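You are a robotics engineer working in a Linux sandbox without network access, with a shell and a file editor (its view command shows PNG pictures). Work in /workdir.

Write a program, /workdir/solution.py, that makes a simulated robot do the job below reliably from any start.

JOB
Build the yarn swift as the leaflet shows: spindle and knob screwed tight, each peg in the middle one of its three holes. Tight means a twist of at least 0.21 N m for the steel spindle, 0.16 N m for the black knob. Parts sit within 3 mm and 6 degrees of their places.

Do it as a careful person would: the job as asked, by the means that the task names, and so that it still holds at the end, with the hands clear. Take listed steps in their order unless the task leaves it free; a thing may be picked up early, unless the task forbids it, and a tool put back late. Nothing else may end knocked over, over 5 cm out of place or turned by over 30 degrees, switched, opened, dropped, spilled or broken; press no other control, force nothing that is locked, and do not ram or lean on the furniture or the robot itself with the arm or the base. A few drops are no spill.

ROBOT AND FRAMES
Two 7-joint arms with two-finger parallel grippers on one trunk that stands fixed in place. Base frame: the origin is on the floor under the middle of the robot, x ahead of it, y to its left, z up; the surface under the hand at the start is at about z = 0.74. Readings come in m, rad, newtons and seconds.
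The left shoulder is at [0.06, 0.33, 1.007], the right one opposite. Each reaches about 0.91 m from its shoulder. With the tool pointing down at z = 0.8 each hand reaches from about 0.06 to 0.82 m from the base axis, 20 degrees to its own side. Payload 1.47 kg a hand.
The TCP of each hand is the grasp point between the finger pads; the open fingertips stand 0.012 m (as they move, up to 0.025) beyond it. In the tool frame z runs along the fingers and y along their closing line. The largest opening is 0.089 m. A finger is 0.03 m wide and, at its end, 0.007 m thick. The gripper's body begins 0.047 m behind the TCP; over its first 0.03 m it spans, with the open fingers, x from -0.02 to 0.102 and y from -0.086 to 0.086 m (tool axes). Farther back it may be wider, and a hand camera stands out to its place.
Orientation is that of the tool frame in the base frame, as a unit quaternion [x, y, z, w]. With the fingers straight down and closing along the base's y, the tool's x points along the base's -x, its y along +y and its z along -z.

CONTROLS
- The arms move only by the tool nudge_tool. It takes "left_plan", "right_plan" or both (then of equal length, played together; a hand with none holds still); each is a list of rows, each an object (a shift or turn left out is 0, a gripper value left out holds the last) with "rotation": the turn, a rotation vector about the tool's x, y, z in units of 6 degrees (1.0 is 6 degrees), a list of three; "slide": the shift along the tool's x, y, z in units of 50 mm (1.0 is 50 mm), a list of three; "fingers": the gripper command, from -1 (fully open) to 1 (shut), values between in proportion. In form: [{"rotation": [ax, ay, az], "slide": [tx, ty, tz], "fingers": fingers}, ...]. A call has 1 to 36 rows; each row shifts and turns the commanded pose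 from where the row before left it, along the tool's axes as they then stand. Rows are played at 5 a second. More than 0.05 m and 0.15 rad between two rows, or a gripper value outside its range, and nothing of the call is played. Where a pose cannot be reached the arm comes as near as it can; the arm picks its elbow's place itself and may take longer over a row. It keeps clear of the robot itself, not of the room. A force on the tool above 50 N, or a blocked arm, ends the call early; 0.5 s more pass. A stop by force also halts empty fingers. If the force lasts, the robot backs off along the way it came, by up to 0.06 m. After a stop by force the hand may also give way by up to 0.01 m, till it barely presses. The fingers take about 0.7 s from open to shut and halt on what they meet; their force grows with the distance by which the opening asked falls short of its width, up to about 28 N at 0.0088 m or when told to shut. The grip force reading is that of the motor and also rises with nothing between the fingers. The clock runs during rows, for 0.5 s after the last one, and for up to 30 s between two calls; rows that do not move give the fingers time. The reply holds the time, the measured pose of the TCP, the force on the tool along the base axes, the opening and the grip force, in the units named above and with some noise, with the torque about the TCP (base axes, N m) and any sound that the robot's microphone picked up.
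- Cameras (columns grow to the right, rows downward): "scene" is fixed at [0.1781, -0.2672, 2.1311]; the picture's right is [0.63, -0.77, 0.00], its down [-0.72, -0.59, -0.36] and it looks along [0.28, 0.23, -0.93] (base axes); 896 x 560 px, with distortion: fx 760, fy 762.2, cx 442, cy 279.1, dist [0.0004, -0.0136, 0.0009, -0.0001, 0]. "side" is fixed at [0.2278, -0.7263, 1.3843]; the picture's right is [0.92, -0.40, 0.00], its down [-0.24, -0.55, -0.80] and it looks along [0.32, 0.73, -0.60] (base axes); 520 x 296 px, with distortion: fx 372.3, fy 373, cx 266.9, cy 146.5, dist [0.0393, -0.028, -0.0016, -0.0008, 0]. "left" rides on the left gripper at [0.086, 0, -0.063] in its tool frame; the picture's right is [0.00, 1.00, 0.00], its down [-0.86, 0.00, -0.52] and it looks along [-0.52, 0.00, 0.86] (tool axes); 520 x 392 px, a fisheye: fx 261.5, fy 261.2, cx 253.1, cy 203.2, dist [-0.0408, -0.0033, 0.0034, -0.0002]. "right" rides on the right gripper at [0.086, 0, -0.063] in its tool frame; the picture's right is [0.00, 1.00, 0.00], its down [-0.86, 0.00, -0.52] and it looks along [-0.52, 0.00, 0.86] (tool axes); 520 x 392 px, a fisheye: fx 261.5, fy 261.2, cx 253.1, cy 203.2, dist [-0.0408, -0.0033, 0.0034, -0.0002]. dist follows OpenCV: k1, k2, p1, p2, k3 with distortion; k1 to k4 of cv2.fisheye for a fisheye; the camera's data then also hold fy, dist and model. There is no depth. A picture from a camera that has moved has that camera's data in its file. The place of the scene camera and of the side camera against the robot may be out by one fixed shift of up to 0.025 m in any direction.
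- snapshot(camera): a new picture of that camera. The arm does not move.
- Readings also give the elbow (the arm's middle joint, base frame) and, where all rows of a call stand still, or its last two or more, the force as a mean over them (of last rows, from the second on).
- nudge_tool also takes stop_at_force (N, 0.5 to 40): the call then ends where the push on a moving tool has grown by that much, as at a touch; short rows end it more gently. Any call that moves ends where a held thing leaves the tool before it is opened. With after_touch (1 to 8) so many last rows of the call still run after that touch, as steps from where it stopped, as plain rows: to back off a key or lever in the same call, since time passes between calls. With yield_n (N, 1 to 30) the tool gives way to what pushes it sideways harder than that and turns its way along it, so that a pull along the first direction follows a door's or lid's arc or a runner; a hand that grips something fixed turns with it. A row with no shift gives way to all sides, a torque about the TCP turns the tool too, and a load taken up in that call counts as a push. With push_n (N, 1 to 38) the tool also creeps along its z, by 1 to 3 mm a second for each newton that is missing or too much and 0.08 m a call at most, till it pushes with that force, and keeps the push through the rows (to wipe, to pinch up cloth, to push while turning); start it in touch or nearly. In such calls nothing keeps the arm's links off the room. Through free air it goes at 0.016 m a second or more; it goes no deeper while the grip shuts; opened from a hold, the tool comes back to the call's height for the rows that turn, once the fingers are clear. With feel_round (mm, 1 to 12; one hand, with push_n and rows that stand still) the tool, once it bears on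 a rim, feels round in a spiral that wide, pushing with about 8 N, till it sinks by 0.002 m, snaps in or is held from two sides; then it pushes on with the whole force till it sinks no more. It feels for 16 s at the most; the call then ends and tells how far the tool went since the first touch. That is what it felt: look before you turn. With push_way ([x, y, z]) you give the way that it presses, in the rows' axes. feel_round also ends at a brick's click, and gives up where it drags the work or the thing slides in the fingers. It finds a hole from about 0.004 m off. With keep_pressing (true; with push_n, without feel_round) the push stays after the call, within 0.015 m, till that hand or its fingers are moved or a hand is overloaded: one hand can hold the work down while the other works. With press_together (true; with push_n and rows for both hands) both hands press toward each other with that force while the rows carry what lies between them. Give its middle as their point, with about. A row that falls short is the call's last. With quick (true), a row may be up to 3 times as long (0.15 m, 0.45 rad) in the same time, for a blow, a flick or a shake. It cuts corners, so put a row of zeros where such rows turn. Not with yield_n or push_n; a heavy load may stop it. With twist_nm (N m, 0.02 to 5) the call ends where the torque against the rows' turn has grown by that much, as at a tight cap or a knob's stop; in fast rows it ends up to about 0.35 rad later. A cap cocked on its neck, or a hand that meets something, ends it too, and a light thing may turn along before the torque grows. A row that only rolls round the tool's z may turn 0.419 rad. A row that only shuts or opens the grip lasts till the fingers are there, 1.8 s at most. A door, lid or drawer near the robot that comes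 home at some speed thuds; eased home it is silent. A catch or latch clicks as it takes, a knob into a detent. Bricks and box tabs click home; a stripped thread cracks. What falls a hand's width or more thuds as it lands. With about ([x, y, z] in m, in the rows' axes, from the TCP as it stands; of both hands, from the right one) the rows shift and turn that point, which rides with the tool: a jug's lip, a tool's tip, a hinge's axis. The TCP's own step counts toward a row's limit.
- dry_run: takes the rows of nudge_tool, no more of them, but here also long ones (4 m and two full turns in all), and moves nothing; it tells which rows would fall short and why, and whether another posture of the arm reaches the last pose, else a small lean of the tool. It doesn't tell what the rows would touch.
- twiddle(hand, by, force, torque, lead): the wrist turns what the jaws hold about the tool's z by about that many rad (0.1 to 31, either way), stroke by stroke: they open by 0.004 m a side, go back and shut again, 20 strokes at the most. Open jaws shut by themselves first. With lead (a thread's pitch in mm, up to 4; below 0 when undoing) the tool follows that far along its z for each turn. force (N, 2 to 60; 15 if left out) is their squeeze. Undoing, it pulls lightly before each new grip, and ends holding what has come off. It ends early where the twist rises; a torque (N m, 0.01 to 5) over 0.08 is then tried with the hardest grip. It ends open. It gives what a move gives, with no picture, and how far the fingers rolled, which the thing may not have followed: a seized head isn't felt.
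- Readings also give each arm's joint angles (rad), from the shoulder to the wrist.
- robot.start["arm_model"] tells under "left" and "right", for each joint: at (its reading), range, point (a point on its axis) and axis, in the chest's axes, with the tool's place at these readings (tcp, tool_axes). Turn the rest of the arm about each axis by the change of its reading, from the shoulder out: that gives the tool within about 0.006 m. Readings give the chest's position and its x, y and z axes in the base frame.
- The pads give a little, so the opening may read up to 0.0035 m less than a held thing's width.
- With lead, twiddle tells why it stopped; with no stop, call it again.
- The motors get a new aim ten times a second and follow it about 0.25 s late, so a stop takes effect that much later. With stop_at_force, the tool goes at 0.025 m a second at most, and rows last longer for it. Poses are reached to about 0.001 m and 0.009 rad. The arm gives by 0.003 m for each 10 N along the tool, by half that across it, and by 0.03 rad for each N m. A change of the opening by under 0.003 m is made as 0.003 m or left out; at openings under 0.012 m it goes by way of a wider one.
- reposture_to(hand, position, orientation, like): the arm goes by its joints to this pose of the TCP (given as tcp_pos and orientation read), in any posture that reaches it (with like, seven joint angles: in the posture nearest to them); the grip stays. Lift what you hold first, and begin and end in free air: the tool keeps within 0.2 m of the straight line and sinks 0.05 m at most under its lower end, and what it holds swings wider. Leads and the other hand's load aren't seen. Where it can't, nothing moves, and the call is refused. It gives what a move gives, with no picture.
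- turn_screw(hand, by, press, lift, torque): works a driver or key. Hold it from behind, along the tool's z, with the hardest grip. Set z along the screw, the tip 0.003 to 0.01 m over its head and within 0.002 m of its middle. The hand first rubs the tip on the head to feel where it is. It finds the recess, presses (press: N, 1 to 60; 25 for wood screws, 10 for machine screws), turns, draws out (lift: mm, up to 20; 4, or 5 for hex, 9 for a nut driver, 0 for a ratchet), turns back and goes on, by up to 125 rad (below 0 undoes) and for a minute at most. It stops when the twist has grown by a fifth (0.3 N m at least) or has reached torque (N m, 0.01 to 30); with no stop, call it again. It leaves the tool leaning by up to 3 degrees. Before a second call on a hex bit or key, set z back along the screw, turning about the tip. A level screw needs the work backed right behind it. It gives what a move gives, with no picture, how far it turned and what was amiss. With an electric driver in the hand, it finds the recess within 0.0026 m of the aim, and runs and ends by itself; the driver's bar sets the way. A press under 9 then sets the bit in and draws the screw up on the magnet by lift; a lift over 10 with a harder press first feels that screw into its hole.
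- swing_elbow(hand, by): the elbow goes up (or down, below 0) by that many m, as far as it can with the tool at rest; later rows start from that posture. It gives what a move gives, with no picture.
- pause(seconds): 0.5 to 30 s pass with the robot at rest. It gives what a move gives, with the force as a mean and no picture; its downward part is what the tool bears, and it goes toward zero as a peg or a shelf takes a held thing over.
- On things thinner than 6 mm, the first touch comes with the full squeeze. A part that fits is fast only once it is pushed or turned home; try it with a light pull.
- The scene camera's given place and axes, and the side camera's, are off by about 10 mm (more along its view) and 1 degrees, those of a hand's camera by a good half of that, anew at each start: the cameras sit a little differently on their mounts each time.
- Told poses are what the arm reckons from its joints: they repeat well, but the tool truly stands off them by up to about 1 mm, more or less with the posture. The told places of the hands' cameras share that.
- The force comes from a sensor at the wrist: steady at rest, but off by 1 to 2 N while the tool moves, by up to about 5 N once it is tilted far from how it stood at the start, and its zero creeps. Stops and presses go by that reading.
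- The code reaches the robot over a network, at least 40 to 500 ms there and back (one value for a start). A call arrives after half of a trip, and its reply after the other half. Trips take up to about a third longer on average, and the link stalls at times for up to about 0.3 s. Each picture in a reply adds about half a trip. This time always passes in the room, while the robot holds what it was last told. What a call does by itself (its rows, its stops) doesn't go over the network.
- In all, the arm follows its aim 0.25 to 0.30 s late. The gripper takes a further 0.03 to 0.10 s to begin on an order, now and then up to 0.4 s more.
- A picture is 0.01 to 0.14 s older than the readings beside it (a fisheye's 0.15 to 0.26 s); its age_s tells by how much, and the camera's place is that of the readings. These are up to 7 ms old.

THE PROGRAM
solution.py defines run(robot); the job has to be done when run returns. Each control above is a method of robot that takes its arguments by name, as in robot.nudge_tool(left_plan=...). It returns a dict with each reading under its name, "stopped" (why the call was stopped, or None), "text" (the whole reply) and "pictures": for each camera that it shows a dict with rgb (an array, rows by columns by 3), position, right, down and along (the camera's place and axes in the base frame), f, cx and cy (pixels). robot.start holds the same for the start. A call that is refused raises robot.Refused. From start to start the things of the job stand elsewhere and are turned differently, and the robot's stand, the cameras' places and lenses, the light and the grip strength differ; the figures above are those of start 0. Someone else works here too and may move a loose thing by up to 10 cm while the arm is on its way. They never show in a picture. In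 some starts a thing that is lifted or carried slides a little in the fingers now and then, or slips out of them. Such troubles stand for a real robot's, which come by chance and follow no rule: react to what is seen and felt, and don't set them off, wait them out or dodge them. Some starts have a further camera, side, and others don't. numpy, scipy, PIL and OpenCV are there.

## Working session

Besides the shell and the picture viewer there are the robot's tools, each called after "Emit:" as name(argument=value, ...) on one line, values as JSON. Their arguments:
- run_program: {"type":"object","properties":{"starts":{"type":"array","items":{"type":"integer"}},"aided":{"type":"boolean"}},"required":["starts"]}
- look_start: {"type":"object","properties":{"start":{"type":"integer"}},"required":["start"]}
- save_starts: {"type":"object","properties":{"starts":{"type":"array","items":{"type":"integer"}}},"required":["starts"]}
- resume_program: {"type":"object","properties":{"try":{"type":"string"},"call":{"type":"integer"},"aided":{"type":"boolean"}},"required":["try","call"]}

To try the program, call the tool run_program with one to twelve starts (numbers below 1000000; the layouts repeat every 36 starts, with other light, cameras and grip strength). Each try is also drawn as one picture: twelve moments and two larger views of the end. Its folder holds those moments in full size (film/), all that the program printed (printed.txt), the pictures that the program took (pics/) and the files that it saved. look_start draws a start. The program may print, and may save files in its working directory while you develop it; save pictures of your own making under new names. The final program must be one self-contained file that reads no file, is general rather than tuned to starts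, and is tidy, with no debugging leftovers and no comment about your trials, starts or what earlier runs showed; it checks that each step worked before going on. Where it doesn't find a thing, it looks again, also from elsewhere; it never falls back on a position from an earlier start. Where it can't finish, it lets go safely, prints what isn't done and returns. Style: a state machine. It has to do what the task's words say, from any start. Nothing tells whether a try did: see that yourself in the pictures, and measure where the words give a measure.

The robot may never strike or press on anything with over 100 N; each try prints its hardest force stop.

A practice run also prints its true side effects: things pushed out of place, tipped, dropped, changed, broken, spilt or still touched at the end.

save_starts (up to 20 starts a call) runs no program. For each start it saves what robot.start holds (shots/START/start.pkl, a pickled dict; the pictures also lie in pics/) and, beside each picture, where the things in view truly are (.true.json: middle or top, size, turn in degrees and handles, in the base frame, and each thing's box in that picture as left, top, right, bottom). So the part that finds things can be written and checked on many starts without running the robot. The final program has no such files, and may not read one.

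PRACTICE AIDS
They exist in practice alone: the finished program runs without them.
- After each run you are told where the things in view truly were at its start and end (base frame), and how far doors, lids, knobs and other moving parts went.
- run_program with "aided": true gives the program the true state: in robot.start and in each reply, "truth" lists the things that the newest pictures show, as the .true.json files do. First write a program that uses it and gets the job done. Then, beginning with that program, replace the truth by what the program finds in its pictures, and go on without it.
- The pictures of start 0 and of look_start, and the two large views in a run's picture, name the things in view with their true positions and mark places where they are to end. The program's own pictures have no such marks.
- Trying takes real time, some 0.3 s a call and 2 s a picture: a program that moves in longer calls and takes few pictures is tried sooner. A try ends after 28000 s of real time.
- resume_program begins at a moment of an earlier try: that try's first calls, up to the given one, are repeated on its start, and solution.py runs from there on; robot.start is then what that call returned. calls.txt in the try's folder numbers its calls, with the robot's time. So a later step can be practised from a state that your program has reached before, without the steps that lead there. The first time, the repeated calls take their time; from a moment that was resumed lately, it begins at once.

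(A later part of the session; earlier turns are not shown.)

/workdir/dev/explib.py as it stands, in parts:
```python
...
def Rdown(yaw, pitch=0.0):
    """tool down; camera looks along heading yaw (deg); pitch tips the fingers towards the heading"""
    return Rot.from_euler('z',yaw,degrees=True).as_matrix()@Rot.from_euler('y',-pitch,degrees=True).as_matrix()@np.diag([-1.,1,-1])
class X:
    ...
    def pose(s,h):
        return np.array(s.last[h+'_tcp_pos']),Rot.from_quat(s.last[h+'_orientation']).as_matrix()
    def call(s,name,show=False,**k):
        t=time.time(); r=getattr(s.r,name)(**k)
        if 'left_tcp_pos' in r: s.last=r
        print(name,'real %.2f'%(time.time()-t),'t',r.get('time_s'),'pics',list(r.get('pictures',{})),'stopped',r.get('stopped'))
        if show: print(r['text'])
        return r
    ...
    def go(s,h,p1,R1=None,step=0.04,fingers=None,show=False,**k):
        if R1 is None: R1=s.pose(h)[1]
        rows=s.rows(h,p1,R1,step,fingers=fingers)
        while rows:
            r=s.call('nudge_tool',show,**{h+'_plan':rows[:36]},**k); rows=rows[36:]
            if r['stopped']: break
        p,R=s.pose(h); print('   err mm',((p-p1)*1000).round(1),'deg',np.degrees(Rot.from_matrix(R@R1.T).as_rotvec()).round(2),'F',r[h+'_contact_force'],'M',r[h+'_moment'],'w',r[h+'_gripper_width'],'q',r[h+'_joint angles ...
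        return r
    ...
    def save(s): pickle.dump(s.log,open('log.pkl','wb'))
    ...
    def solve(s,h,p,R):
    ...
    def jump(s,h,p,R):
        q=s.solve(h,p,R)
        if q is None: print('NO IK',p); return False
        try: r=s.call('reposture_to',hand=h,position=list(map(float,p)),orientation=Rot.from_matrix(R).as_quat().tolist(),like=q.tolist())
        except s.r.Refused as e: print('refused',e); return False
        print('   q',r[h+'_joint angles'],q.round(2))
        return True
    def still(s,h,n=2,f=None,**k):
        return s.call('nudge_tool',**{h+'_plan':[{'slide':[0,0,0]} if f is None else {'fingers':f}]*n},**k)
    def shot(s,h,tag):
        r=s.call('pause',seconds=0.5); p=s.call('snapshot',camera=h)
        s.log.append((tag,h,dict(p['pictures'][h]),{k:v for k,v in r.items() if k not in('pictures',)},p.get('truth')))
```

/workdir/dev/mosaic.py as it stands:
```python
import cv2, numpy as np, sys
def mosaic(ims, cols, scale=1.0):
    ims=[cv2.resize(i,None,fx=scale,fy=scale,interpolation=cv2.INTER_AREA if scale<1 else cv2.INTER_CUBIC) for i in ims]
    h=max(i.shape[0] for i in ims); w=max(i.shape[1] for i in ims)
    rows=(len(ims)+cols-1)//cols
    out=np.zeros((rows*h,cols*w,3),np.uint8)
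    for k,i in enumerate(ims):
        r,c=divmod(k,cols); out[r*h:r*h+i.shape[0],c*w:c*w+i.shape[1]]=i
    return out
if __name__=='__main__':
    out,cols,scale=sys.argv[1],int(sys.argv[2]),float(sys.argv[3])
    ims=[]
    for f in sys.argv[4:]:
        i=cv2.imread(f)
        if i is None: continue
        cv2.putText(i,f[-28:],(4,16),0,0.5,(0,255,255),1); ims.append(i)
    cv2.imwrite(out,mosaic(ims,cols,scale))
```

View /workdir/tmp/m.png

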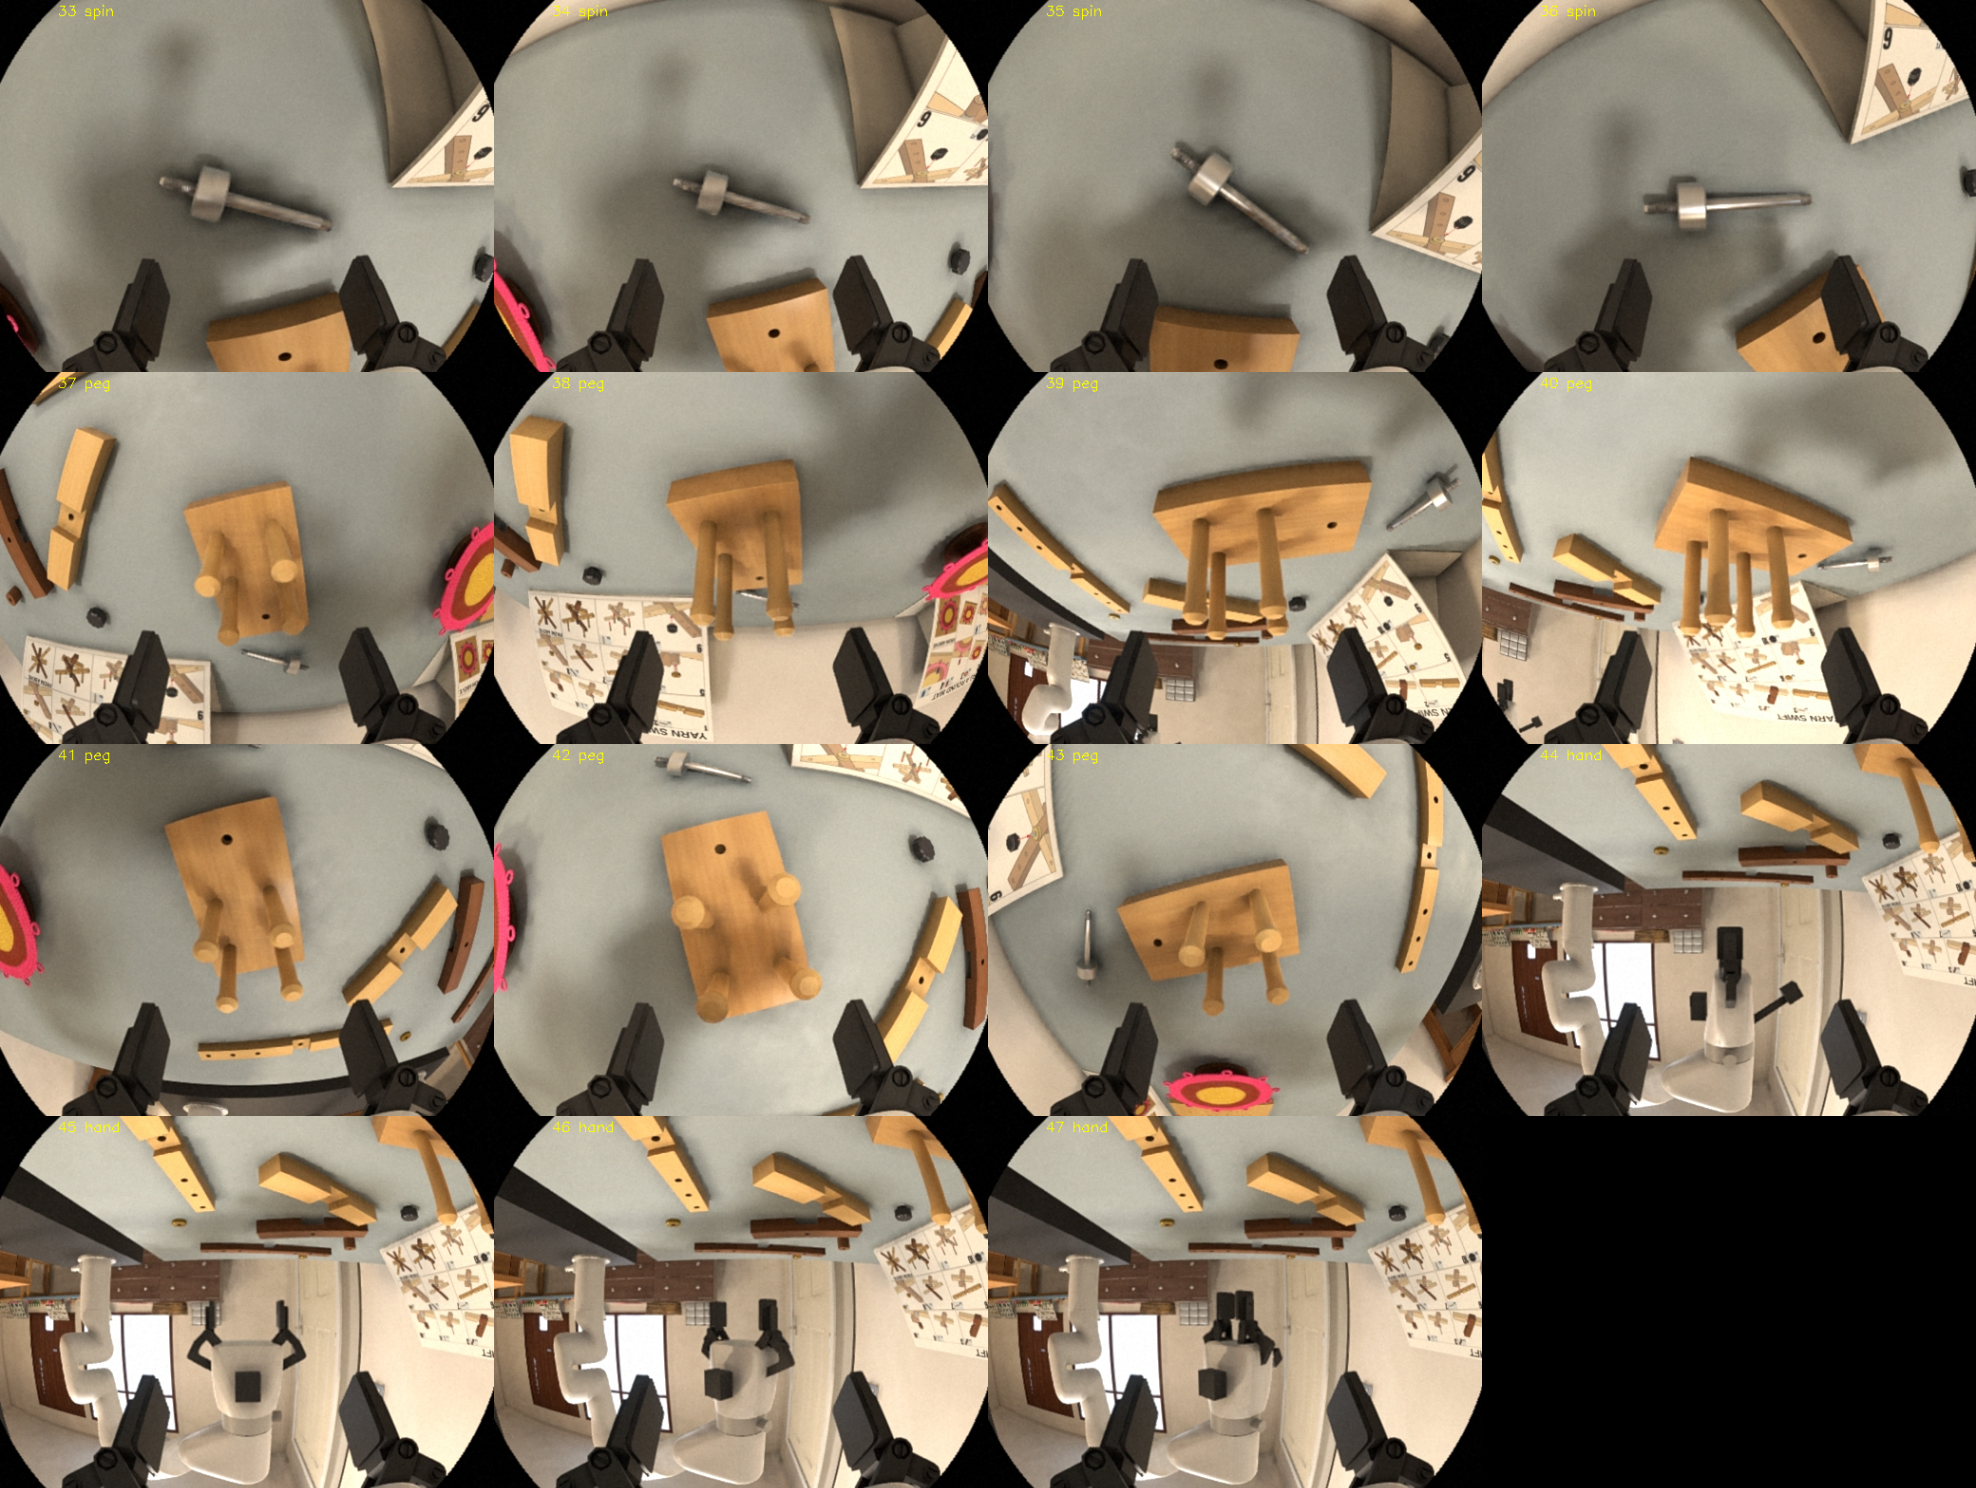

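View /workdir/tmp/m2.png

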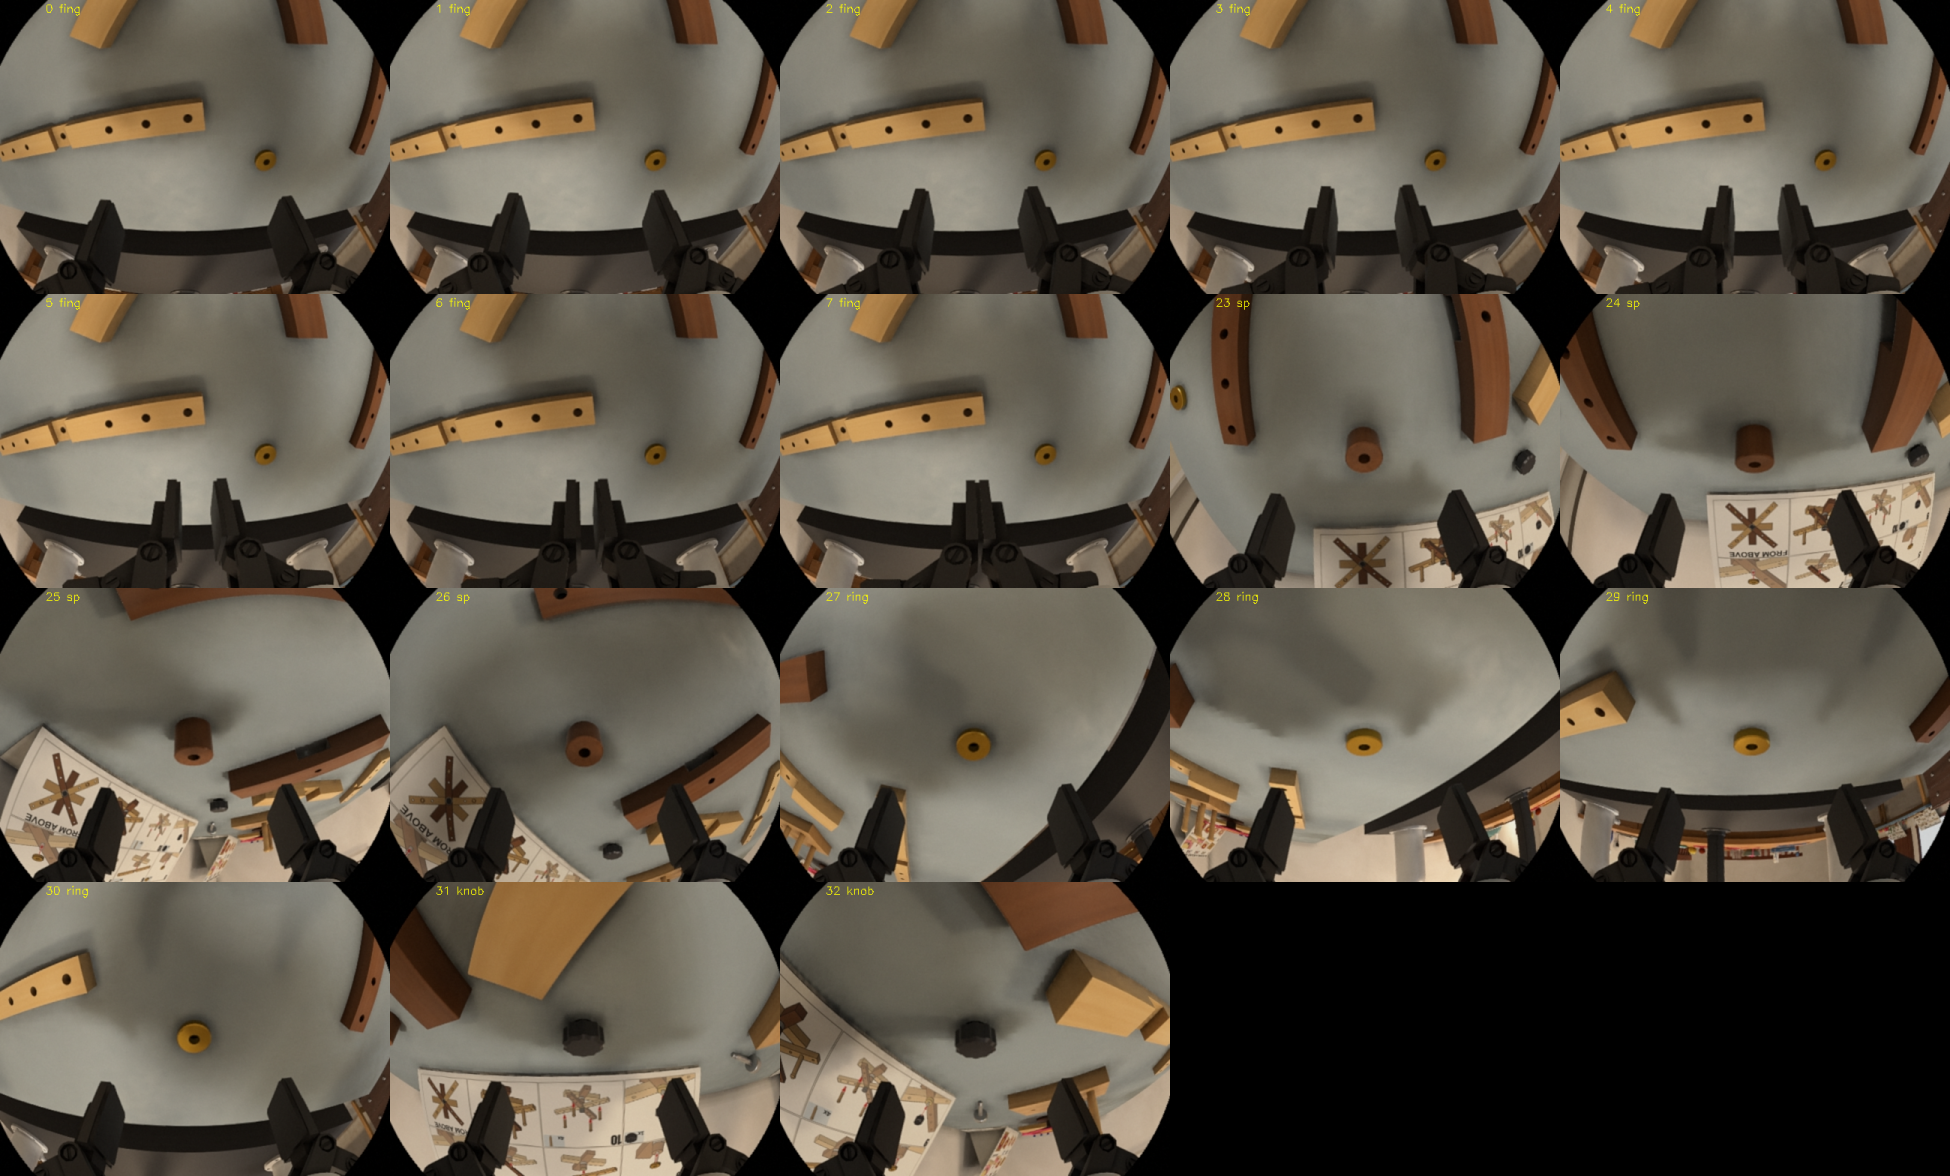

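```bash
cd /workdir; cat > dev/cam.py <<'E'
import numpy as np, cv2
from scipy.spatial.transform import Rotation as Rot
class Cam:
    def __init__(s,p,corr=None):
        s.p=p; s.rgb=p['rgb']; R=Rot.from_matrix(np.c_[p['right'],p['down'],p['along']]).as_matrix(); t=np.array(p['position'],float)
        if corr is not None: t=t+R@corr[:3]; R=R@Rot.from_rotvec(corr[3:6]).as_matrix()
        s.R,s.t=R,t; s.f=np.array([p['f'],p.get('fy',p['f'])]); s.c=np.array([p['cx'],p['cy']]); s.k=np.array(p['dist']); s.fish=p['model']=='fisheye'
    def px(s,P):
        Q=(np.asarray(P,float)-s.t)@s.R; x,y,z=Q[...,0],Q[...,1],Q[...,2]; k=s.k
        if s.fish:
            r=np.hypot(x,y)+1e-12; th=np.arctan2(r,z); t2=th*th; d=th*(1+t2*(k[0]+t2*(k[1]+t2*(k[2]+t2*k[3]))))/r
            return np.stack([x*d,y*d],-1)*s.f+s.c
        x=x/z;y=y/z;r2=x*x+y*y;d=1+r2*(k[0]+r2*(k[1]+r2*k[4]))
        return np.stack([x*d+2*k[2]*x*y+k[3]*(r2+2*x*x),y*d+k[2]*(r2+2*y*y)+2*k[3]*x*y],-1)*s.f+s.c
    def ray(s,uv):
        n=(np.asarray(uv,float)-s.c)/s.f; k=s.k
        rd=np.linalg.norm(n,axis=-1)+1e-12; th=rd.copy()
        for _ in range(8): t2=th*th; th=rd/(1+t2*(k[0]+t2*(k[1]+t2*(k[2]+t2*k[3]))))
        return np.concatenate([n*(np.sin(th)/rd)[...,None],np.cos(th)[...,None]],-1)@s.R.T
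    def hit(s,uv,z):
        d=s.ray(uv); return s.t+d*((z-s.t[2])/d[...,2])[...,None]
E
cat > dev/ba1.py <<'E'
import sys,pickle; sys.path.insert(0,'/workdir/dev')
from cam import *
from scipy.optimize import least_squares
from scipy import ndimage as ni
np.set_printoptions(precision=4,suppress=True,linewidth=150)
L=pickle.load(open('/workdir/runs/004_start3/log.pkl','rb'))
def holes(rgb):
    r=rgb[...,0].astype(np.float32); cl=cv2.morphologyEx(cv2.GaussianBlur(r,(0,0),0.7),cv2.MORPH_CLOSE,cv2.getStructuringElement(cv2.MORPH_ELLIPSE,(25,25)))
    d=1-r/(cl+1); lab,n=ni.label(d>0.45); out=[]
    for i,sl in enumerate(ni.find_objects(lab)):
        m=lab==i+1; a=m.sum()
        if a<8 or a>400: continue
        ring=ni.binary_dilation(m,iterations=4)&~ni.binary_dilation(m,iterations=2); c=rgb[ring].astype(float)
        if (c[:,0]>1.4*c[:,2]).mean()<0.95: continue
        hi=np.median(r[ring]); lo=np.percentile(r[m],50); mm=ni.binary_dilation(m,iterations=2)
        w=np.clip(((hi-r[mm])/(hi-lo)-0.25)*2,0,1); ys,xs=np.nonzero(mm)
        out.append(((xs*w).sum()/w.sum(),(ys*w).sum()/w.sum(),w.sum()))
    return np.array(out).reshape(-1,3)
M=[]
def add(c,yaw,offs,z):
    for o in offs: M.append([c[0]+o*np.cos(np.radians(yaw)),c[1]+o*np.sin(np.radians(yaw)),z])
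A=[-.15,-.1125,-.075,.075,.1125,.15]
add([.423,.133],-83,A,.758);add([.423,.133],-83,[0],.749);add([.56,-.288],174,A+[0],.758);add([.607,.022],0,[0],.753);add([.621,-.109],0,[0],.766);add([.733,-.193],0,[0],.766);add([.671,-.389],0,[0],.748);add([.383,-.108],0,[0],.748);add([.676,.227],14,[.055],.766)
M=np.array(M); obs=[]
for i,e in enumerate(L):
    if e[0]=='hand' or (e[0]=='fing' and i>0): continue
    c=Cam(e[2]); H=holes(c.rgb)
    for h in H:
        d=np.linalg.norm(np.cross(M-c.t,c.ray(h[:2])),axis=1); j=d.argmin()
        if d[j]<0.016 and -c.ray(h[:2])[2]>0.6: obs.append((i,j,h))
print(len(obs),sum(L[o[0]][1]=='left' for o in obs))
def res(x):
    P=M+x[12:].reshape(-1,3); cams={i:Cam(L[i][2],x[:6] if L[i][1]=='right' else x[6:12]) for i in set(o[0] for o in obs)}
    return np.r_[np.concatenate([cams[i].px(P[j])-h[:2] for i,j,h in obs]),x[12:]*10,x[6:12]*20]
r=least_squares(res,np.zeros(12+M.size),loss='soft_l1',x_scale=0.001)
x=r.x; print(x[:3]*1000,np.degrees(x[3:6]),x[6:9]*1000,np.degrees(x[9:12])); P=M+x[12:].reshape(-1,3); print(P)
e=res(x)[:2*len(obs)].reshape(-1,2); print('rms',e.std(0))
for i in sorted(set(o[0] for o in obs)):
    k=[n for n,o in enumerate(obs) if o[0]==i]; print(i,L[i][0],len(k),e[k].mean(0).round(2),e[k].std(0).round(2))
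print(np.linalg.norm(P[:6,:2]-P[6,:2],axis=1),np.linalg.norm(P[7:13,:2]-P[13,:2],axis=1))
for j in range(len(M)):
    ds=[]
    for i,jj,h in obs:
        if jj==j:
            c=Cam(L[i][2],x[:6] if L[i][1]=='right' else x[6:12]); u=c.px(P[j]); J=np.c_[c.px(P[j]+[1e-3,0,0])-u,c.px(P[j]+[0,1e-3,0])-u]; ds.append(2*np.sqrt(h[2]/abs(np.linalg.det(J))/np.pi))
    print(j,np.round(np.median(ds),1) if ds else None,end='; ')
pickle.dump(x[:12],open('/workdir/tmp/corr004.pkl','wb'))
print([(e[3]['right_gripper_width'],e[3]['right_grip_force']) for e in L[:8]])
E
python3 dev/ba1.py
```

```text
126 15
[-4.1854 -1.395   5.5048] [0.209  0.4843 0.6954] [-6.6484 -6.5679 -1.2972] [-0.0981 -0.2624  0.3951]
[[ 0.4053  0.2829  0.7586]
 [ 0.4099  0.2429  0.7587]
 [ 0.4145  0.2035  0.7584]
 [ 0.4304  0.0644  0.7583]
 [ 0.4349  0.0246  0.7583]
 [ 0.4395 -0.0152  0.7582]
 [ 0.4224  0.134   0.7492]
 [ 0.7087 -0.3027  0.7587]
 [ 0.669  -0.2987  0.7585]
 [ 0.6293 -0.2945  0.7585]
 [ 0.49   -0.2803  0.7584]
 [ 0.4503 -0.2762  0.7584]
 [ 0.4104 -0.2722  0.7583]
 [ 0.5597 -0.2874  0.7584]
 [ 0.6066  0.023   0.7532]
 [ 0.6207 -0.1087  0.7663]
 [ 0.733  -0.1927  0.7667]
 [ 0.671  -0.3881  0.7487]
 [ 0.3824 -0.1074  0.7484]
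 [ 0.7285  0.239   0.7659]]
rms [0.1608 0.1806]
0 fing 5 [-0.16  0.16] [0.08 0.1 ]
8 bf 5 [0.2  0.05] [0.03 0.09]
9 bf 5 [-0.06 -0.15] [0.09 0.06]
10 bf 2 [0.25 0.05] [0.03 0.04]
11 bf 6 [0.04 0.  ] [0.1 0.1]
12 wf 7 [0.05 0.2 ] [0.07 0.09]
13 wf 5 [-0.07  0.1 ] [0.1  0.12]
14 wf 7 [0.12 0.06] [0.12 0.09]
15 wf 5 [-0.06  0.08] [0.12 0.16]
16 ba 7 [-0.11  0.11] [0.09 0.08]
17 ba 7 [-0.05 -0.16] [0.1 0.1]
18 ba 8 [-0.16 -0.05] [0.16 0.1 ]
19 ba 6 [ 0.08 -0.02] [0.09 0.17]
20 wa 8 [ 0.24 -0.14] [0.09 0.13]
21 wa 8 [0.03 0.08] [0.11 0.03]
22 wa 9 [-0.06 -0.1 ] [0.07 0.06]
23 sp 5 [-0.04 -0.1 ] [0.06 0.03]
26 sp 2 [-0.09 -0.  ] [0.06 0.09]
27 ring 1 [-0.27 -0.24] [0. 0.]
30 ring 3 [-0.08 -0.1 ] [0.07 0.15]
33 spin 1 [ 0.12 -0.06] [0. 0.]
34 spin 1 [0.19 0.04] [0. 0.]
35 spin 1 [-0.14  0.46] [0. 0.]
36 spin 1 [-0.03 -0.04] [0. 0.]
37 peg 2 [0.39 0.12] [0.1  0.41]
41 peg 2 [-0.28 -0.38] [0.02 0.  ]
42 peg 2 [-0.14 -0.18] [0.01 0.13]
43 peg 5 [0.   0.16] [0.11 0.32]
[0.1499 0.1096 0.0699 0.07   0.1101 0.1501] [0.1498 0.1099 0.07   0.07   0.11   0.1501]
0 8.3; 1 8.2; 2 8.2; 3 8.2; 4 8.3; 5 8.2; 6 8.3; 7 8.4; 8 8.5; 9 8.3; 10 8.2; 11 8.3; 12 8.3; 13 8.4; 14 8.7; 15 8.7; 16 8.4; 17 8.4; 18 8.4; 19 9.1; [(0.0888, 0.1), (0.0708, 0.2), (0.0528, 0.0), (0.036, 0.0), (0.0268, 0.0), (0.018, 0.1), (0.008, 0.1), (0.0, 22.1)]
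```

```bash
cd /workdir; cat > dev/meas.py <<'E'
import sys,pickle; sys.path.insert(0,'/workdir/dev')
from cam import *
from mosaic import mosaic
np.set_printoptions(precision=4,suppress=True,linewidth=150)
L=pickle.load(open('/workdir/runs/004_start3/log.pkl','rb')); x=pickle.load(open('/workdir/tmp/corr004.pkl','rb'))
def C(i): return Cam(L[i][2],x[:6] if L[i][1]=='right' else x[6:12])
def rect(c,o,u,v,ur,vr,ppm=8,gain=1.0):
    us=np.arange(ur[0],ur[1],1/ppm)/1000; vs=np.arange(vr[1],vr[0],-1/ppm)/1000
    P=o+us[None,:,None]*u+vs[:,None,None]*v; uv=c.px(P).astype(np.float32)
    im=cv2.remap(c.rgb[...,::-1].copy(),uv[...,0],uv[...,1],cv2.INTER_CUBIC); im=np.clip(im*gain,0,255).astype(np.uint8)
    for a in range(int(np.ceil(ur[0]/5))*5,int(ur[1]),5):
        X=int((a-ur[0])*ppm)
        for b in range(int(np.ceil(vr[0]/5))*5,int(vr[1]),5):
            Y=int((vr[1]-b)*ppm); cv2.circle(im,(X,Y),1,(255,255,0) if (a%10 or b%10) else (0,0,255),-1)
            if a%10==0 and b==int(np.ceil(vr[0]/5))*5: cv2.putText(im,str(a),(X-8,Y-3),0,0.4,(0,255,255),1)
            if b%10==0 and a==int(np.ceil(ur[0]/5))*5: cv2.putText(im,str(b),(X+2,Y+4),0,0.4,(0,255,255),1)
    return im
def side(c,o,ax,ur,vr,ppm=8,gain=1.):
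    v=np.cross(ax,c.t-o); v/=np.linalg.norm(v); return rect(c,o,ax,v,ur,vr,ppm,gain)
if __name__=='__main__':
    ims=[]
    t=np.radians(8.3); 
    def tri(obs):
        A=np.zeros((3,3));b=np.zeros(3)
        for i,uv in obs:
            c=C(i); d=c.ray(uv); Q=np.eye(3)-np.outer(d,d); A+=Q;b+=Q@c.t
        return np.linalg.solve(A,b)
    a=C(36).hit([171,219.5],0.7595); b=C(36).hit([347,210],0.7435); print(a,b,np.linalg.norm(a-b)); ax=(b-a)/np.linalg.norm(b-a)
    for i in (36,33): ims.append(side(C(i),a,ax,(-8,118),(-20,20)))
    z=np.array([0,0,1.])
    ims.append(side(C(39),np.array([0.6215,0.239,0.766]),z,(-18,108),(-20,20)))
    ims.append(side(C(38),np.array([0.633,0.191,0.766]),z,(-18,108),(-20,20)))
    ims.append(np.hstack([side(C(31),np.array([0.758,0.0065,0.74]),z,(-23,40),(-20,20),gain=2.5),rect(C(42),np.array([0.758,0.0065,0.76]),np.array([1.,0,0]),np.array([0,1.,0]),(-31,32),(-20,20),gain=2)]))
    ims.append(np.hstack([side(C(24),np.array([0.733,-0.1927,0.74]),z,(-23,40),(-20,20),gain=1.5),rect(C(27),np.array([0.3824,-0.1074,0.748]),np.array([1.,0,0]),np.array([0,1.,0]),(-31,32),(-20,20),gain=1.5)]))
    u=np.array([np.cos(np.radians(148)),np.sin(np.radians(148)),0]); v=np.cross(z,u)
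    ims.append(rect(C(9),np.array([0.6066,0.023,0.766]),u,v,(-63,63),(-25,25)))
    u=np.array([np.cos(np.radians(-83.45)),np.sin(np.radians(-83.45)),0]); v=np.cross(z,u)
    ims.append(rect(C(16),np.array([0.4224,0.134,0.758]),u,v,(-43,83),(-25,25)))
    cv2.imwrite('/workdir/tmp/m.png',mosaic(ims,2))
    ims=[]
    for i in (44,45):
        p=np.array(L[i][3]['right_tcp_pos']); R=Rot.from_quat(L[i][3]['right_orientation']).as_matrix()
        ims.append(rect(C(i),p,R[:,0] if i==44 else R[:,1],-R[:,2],(-110,120),(-35,270),4,1.3))
    cv2.imwrite('/workdir/tmp/m2.png',mosaic(ims,2,0.8))
E
python3 dev/meas.py
```

```text
[0.8475 0.3124 0.7595] [0.8158 0.2095 0.7435] 0.10887020957755232
```

View /workdir/tmp/m.png

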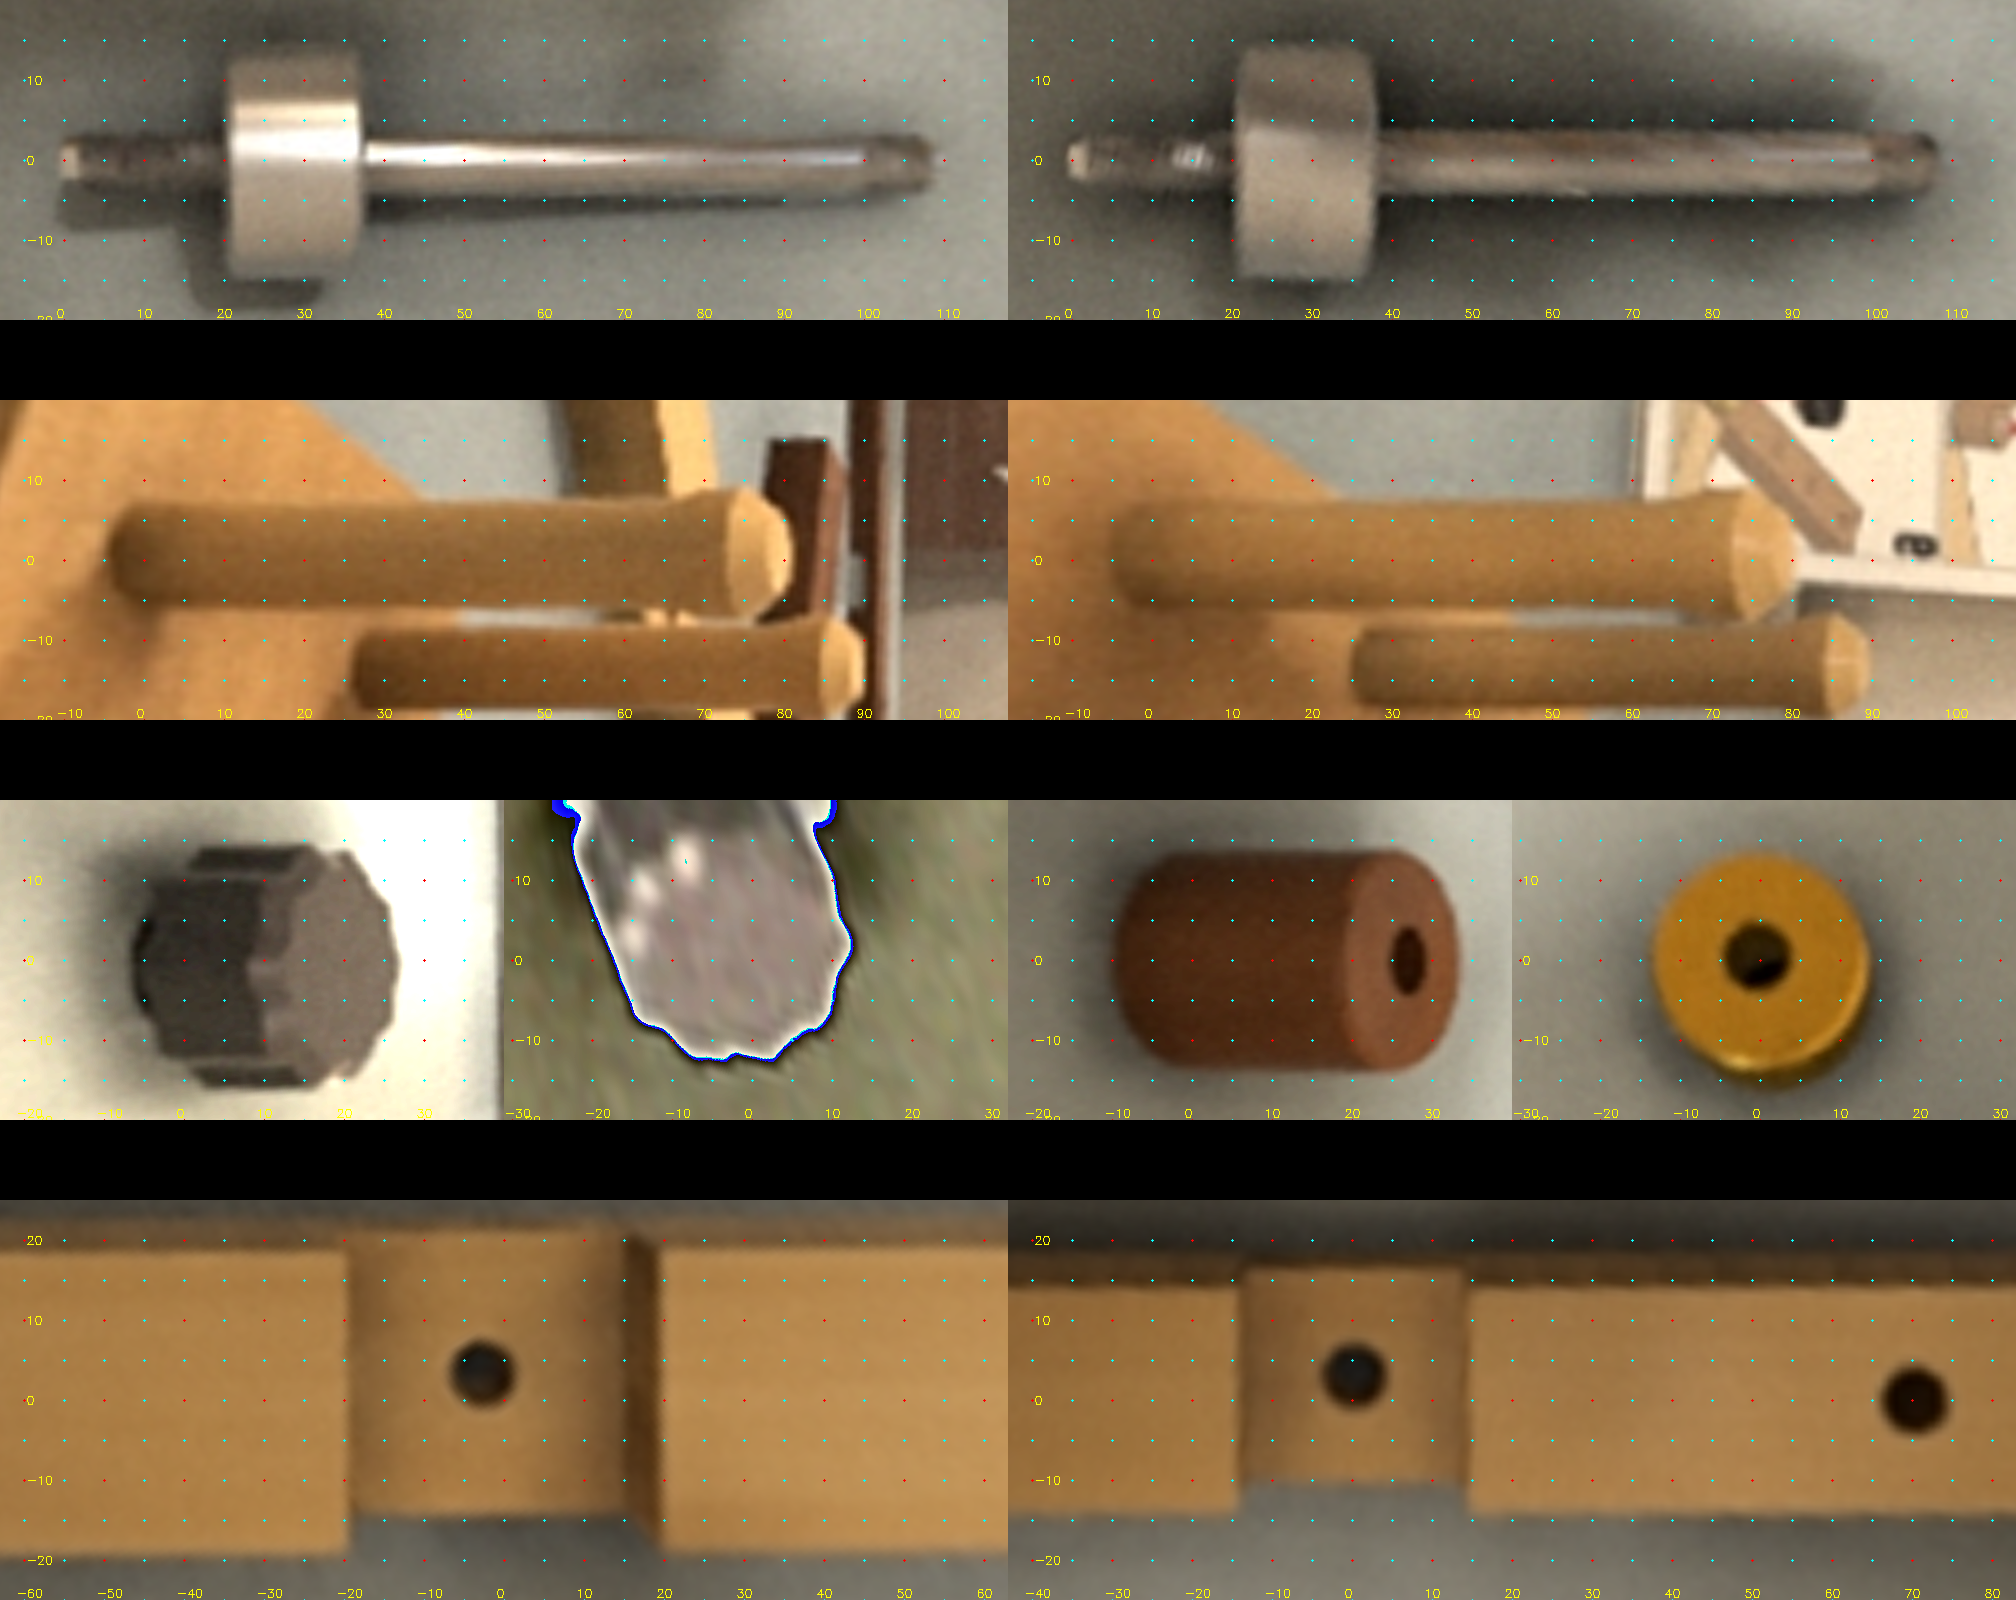

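View /workdir/tmp/m2.png

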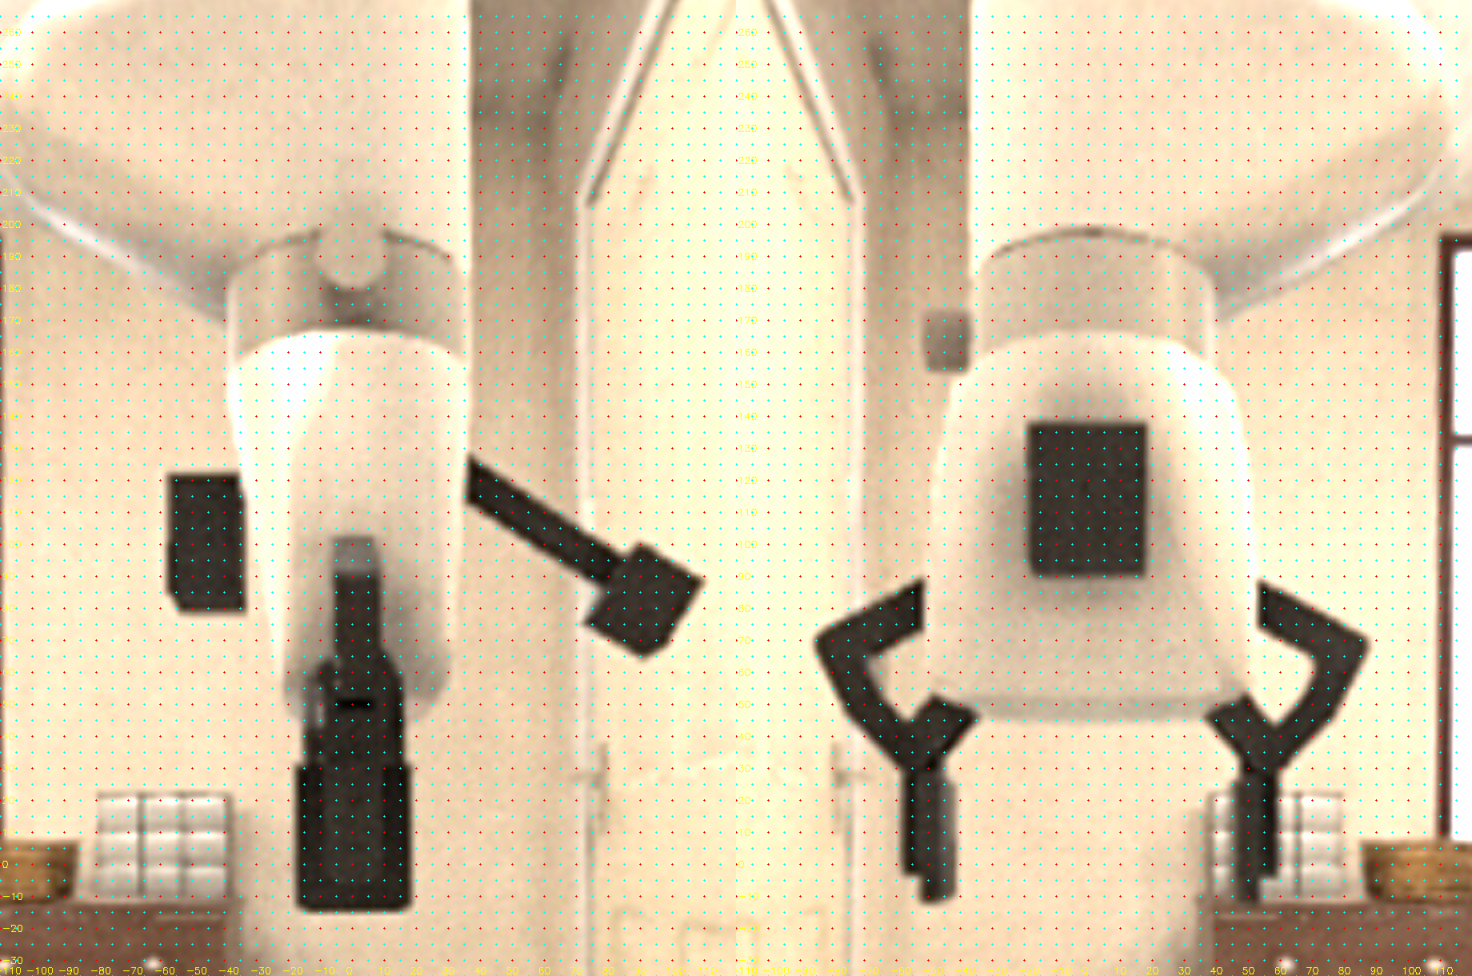

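```bash
cd /workdir
cat > dev/expA.py <<'E'
def tipz(w): return 0.012+0.013*np.sqrt(max(0,1-(w/0.0888)**1.6))
def fcmd(w): return float(np.clip(1-2*w/0.0888,-1,1))
def frame(z,x):
    z=np.array(z,float);z/=np.linalg.norm(z);x=np.array(x,float);x-=z*(x@z);x/=np.linalg.norm(x);return np.c_[x,np.cross(z,x),z]
def rep(x,h,tag=''):
    r=x.last; print('  >>',tag,'p',r[h+'_tcp_pos'],'F',r[h+'_contact_force'],r.get(h+'_mean force'),'M',r[h+'_moment'],'w',r[h+'_gripper_width'],'g',r[h+'_grip_force'],'stop',r['stopped'])
    ex=[l for l in r['text'].split('\n') if not l.startswith(('left_','right_','chest','time_s')) and 'joints allow' not in l]
    if ex: print('     ',ex)
def tr(x,*names):
    r=x.call('snapshot',camera='scene')
    for t in r['truth']:
        if t['name'] in names: print('  TRUTH',t['name'],t['centre'],t['yaw'],t['tilt'],{k:v for k,v in t.items() if k not in('name','centre','yaw','tilt','size','box')})
def U(deg): return np.array([np.cos(np.radians(deg)),np.sin(np.radians(deg)),0])
Z=np.array([0,0,1.])
E
cat dev/kin.py dev/explib.py dev/expA.py > solution.py; cat >> solution.py <<'E'
def run(robot):
    x=X(robot)
    try:
        x.jump('right',[0.5,-0.15,1.0],Rdown(194)); x.jump('left',[0.5,0.35,1.0],Rdown(180))
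        p=np.array([0.6207,-0.1087,0.768])-0.04*U(14)
        x.go('right',p+0.06*Z,Rdown(194),fingers=fcmd(0.06)); x.shot('right','pre')
        x.go('right',p,step=0.02); x.shot('right','at')
        x.still('right',1,1.0); rep(x,'right','grip')
        x.go('right',p+0.04*Z,step=0.01); x.shot('right','held'); rep(x,'right','lift')
        p=np.array([0.6066,0.023,0.768])-0.04*U(58.4)
        x.go('right',p+0.04*Z,Rdown(238.4),step=0.02); x.shot('right','over'); rep(x,'right')
        x.go('right',p+0.028*Z,Rdown(238.4),step=0.02); x.shot('right','over')
        x.go('right',p-0.003*Z,Rdown(238.4),step=0.002,stop_at_force=4); rep(x,'right','down'); x.shot('right','in'); rep(x,'right')
        x.still('right',1,fcmd(0.06)); x.go('right',x.pose('right')[0]+0.1*Z); x.shot('right','after'); tr(x,'beech foot','walnut foot')
        x.go('right',[0.45,-0.2,0.95])
        a=np.array([0.8158,0.2095,0.7435])-[0.8475,0.3124,0.7595]; a/=np.linalg.norm(a); c=np.array([0.8475,0.3124,0.7595])+0.029*a
        z=np.array([np.sin(0.3),0,-np.cos(0.3)]); z-=a*(z@a); R=frame(z,-a); z=R[:,2]
        p=c-z*0.018
        x.jump('left',p-0.12*z,R); x.go('left',p-0.05*z,R,fingers=fcmd(0.045)); x.shot('left','pre')
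        x.go('left',p,R,step=0.004,stop_at_force=4); rep(x,'left'); x.still('left',1,1.0); rep(x,'left','grip'); x.shot('left','at')
        x.go('left',p+0.03*Z,R,step=0.01); x.go('left',p+[-0.05,0,0.14],R,step=0.02); x.shot('left','held'); rep(x,'left','lift')
        a=np.array([0,-1,1])/2**.5; R=frame([0,-1,-1],-a); c=np.array([0.52,0.05,0.89])
        x.go('left',c-0.018*R[:,2],R,step=0.025); x.shot('left','held'); rep(x,'left')
        R2=frame(-a,[1,0,0]); p=c+a*(0.079-0.008)
        x.jump('right',p+0.12*a,R2); x.go('right',p+0.05*a,R2,fingers=fcmd(0.03)); x.shot('right','hand'); x.shot('left','hand')
        x.go('right',p,R2,step=0.01,stop_at_force=4); rep(x,'right'); x.shot('right','hand'); x.shot('left','hand')
        x.still('right',1,1.0); rep(x,'right','grip'); rep(x,'left')
        x.still('left',1,fcmd(0.06)); x.go('left',x.pose('left')[0]-0.06*R[:,2]); x.shot('right','got'); x.shot('left','got'); rep(x,'right')
        x.go('left',[0.45,0.25,0.95],Rdown(240))
        x.go('right',[0.6066,0.023,0.766+0.1+0.01],Rdown(160),step=0.02); x.shot('right','over'); rep(x,'right'); tr(x,'steel spindle','beech foot','walnut foot')
    finally:
        x.save()
E
```

```text
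(no output)
```

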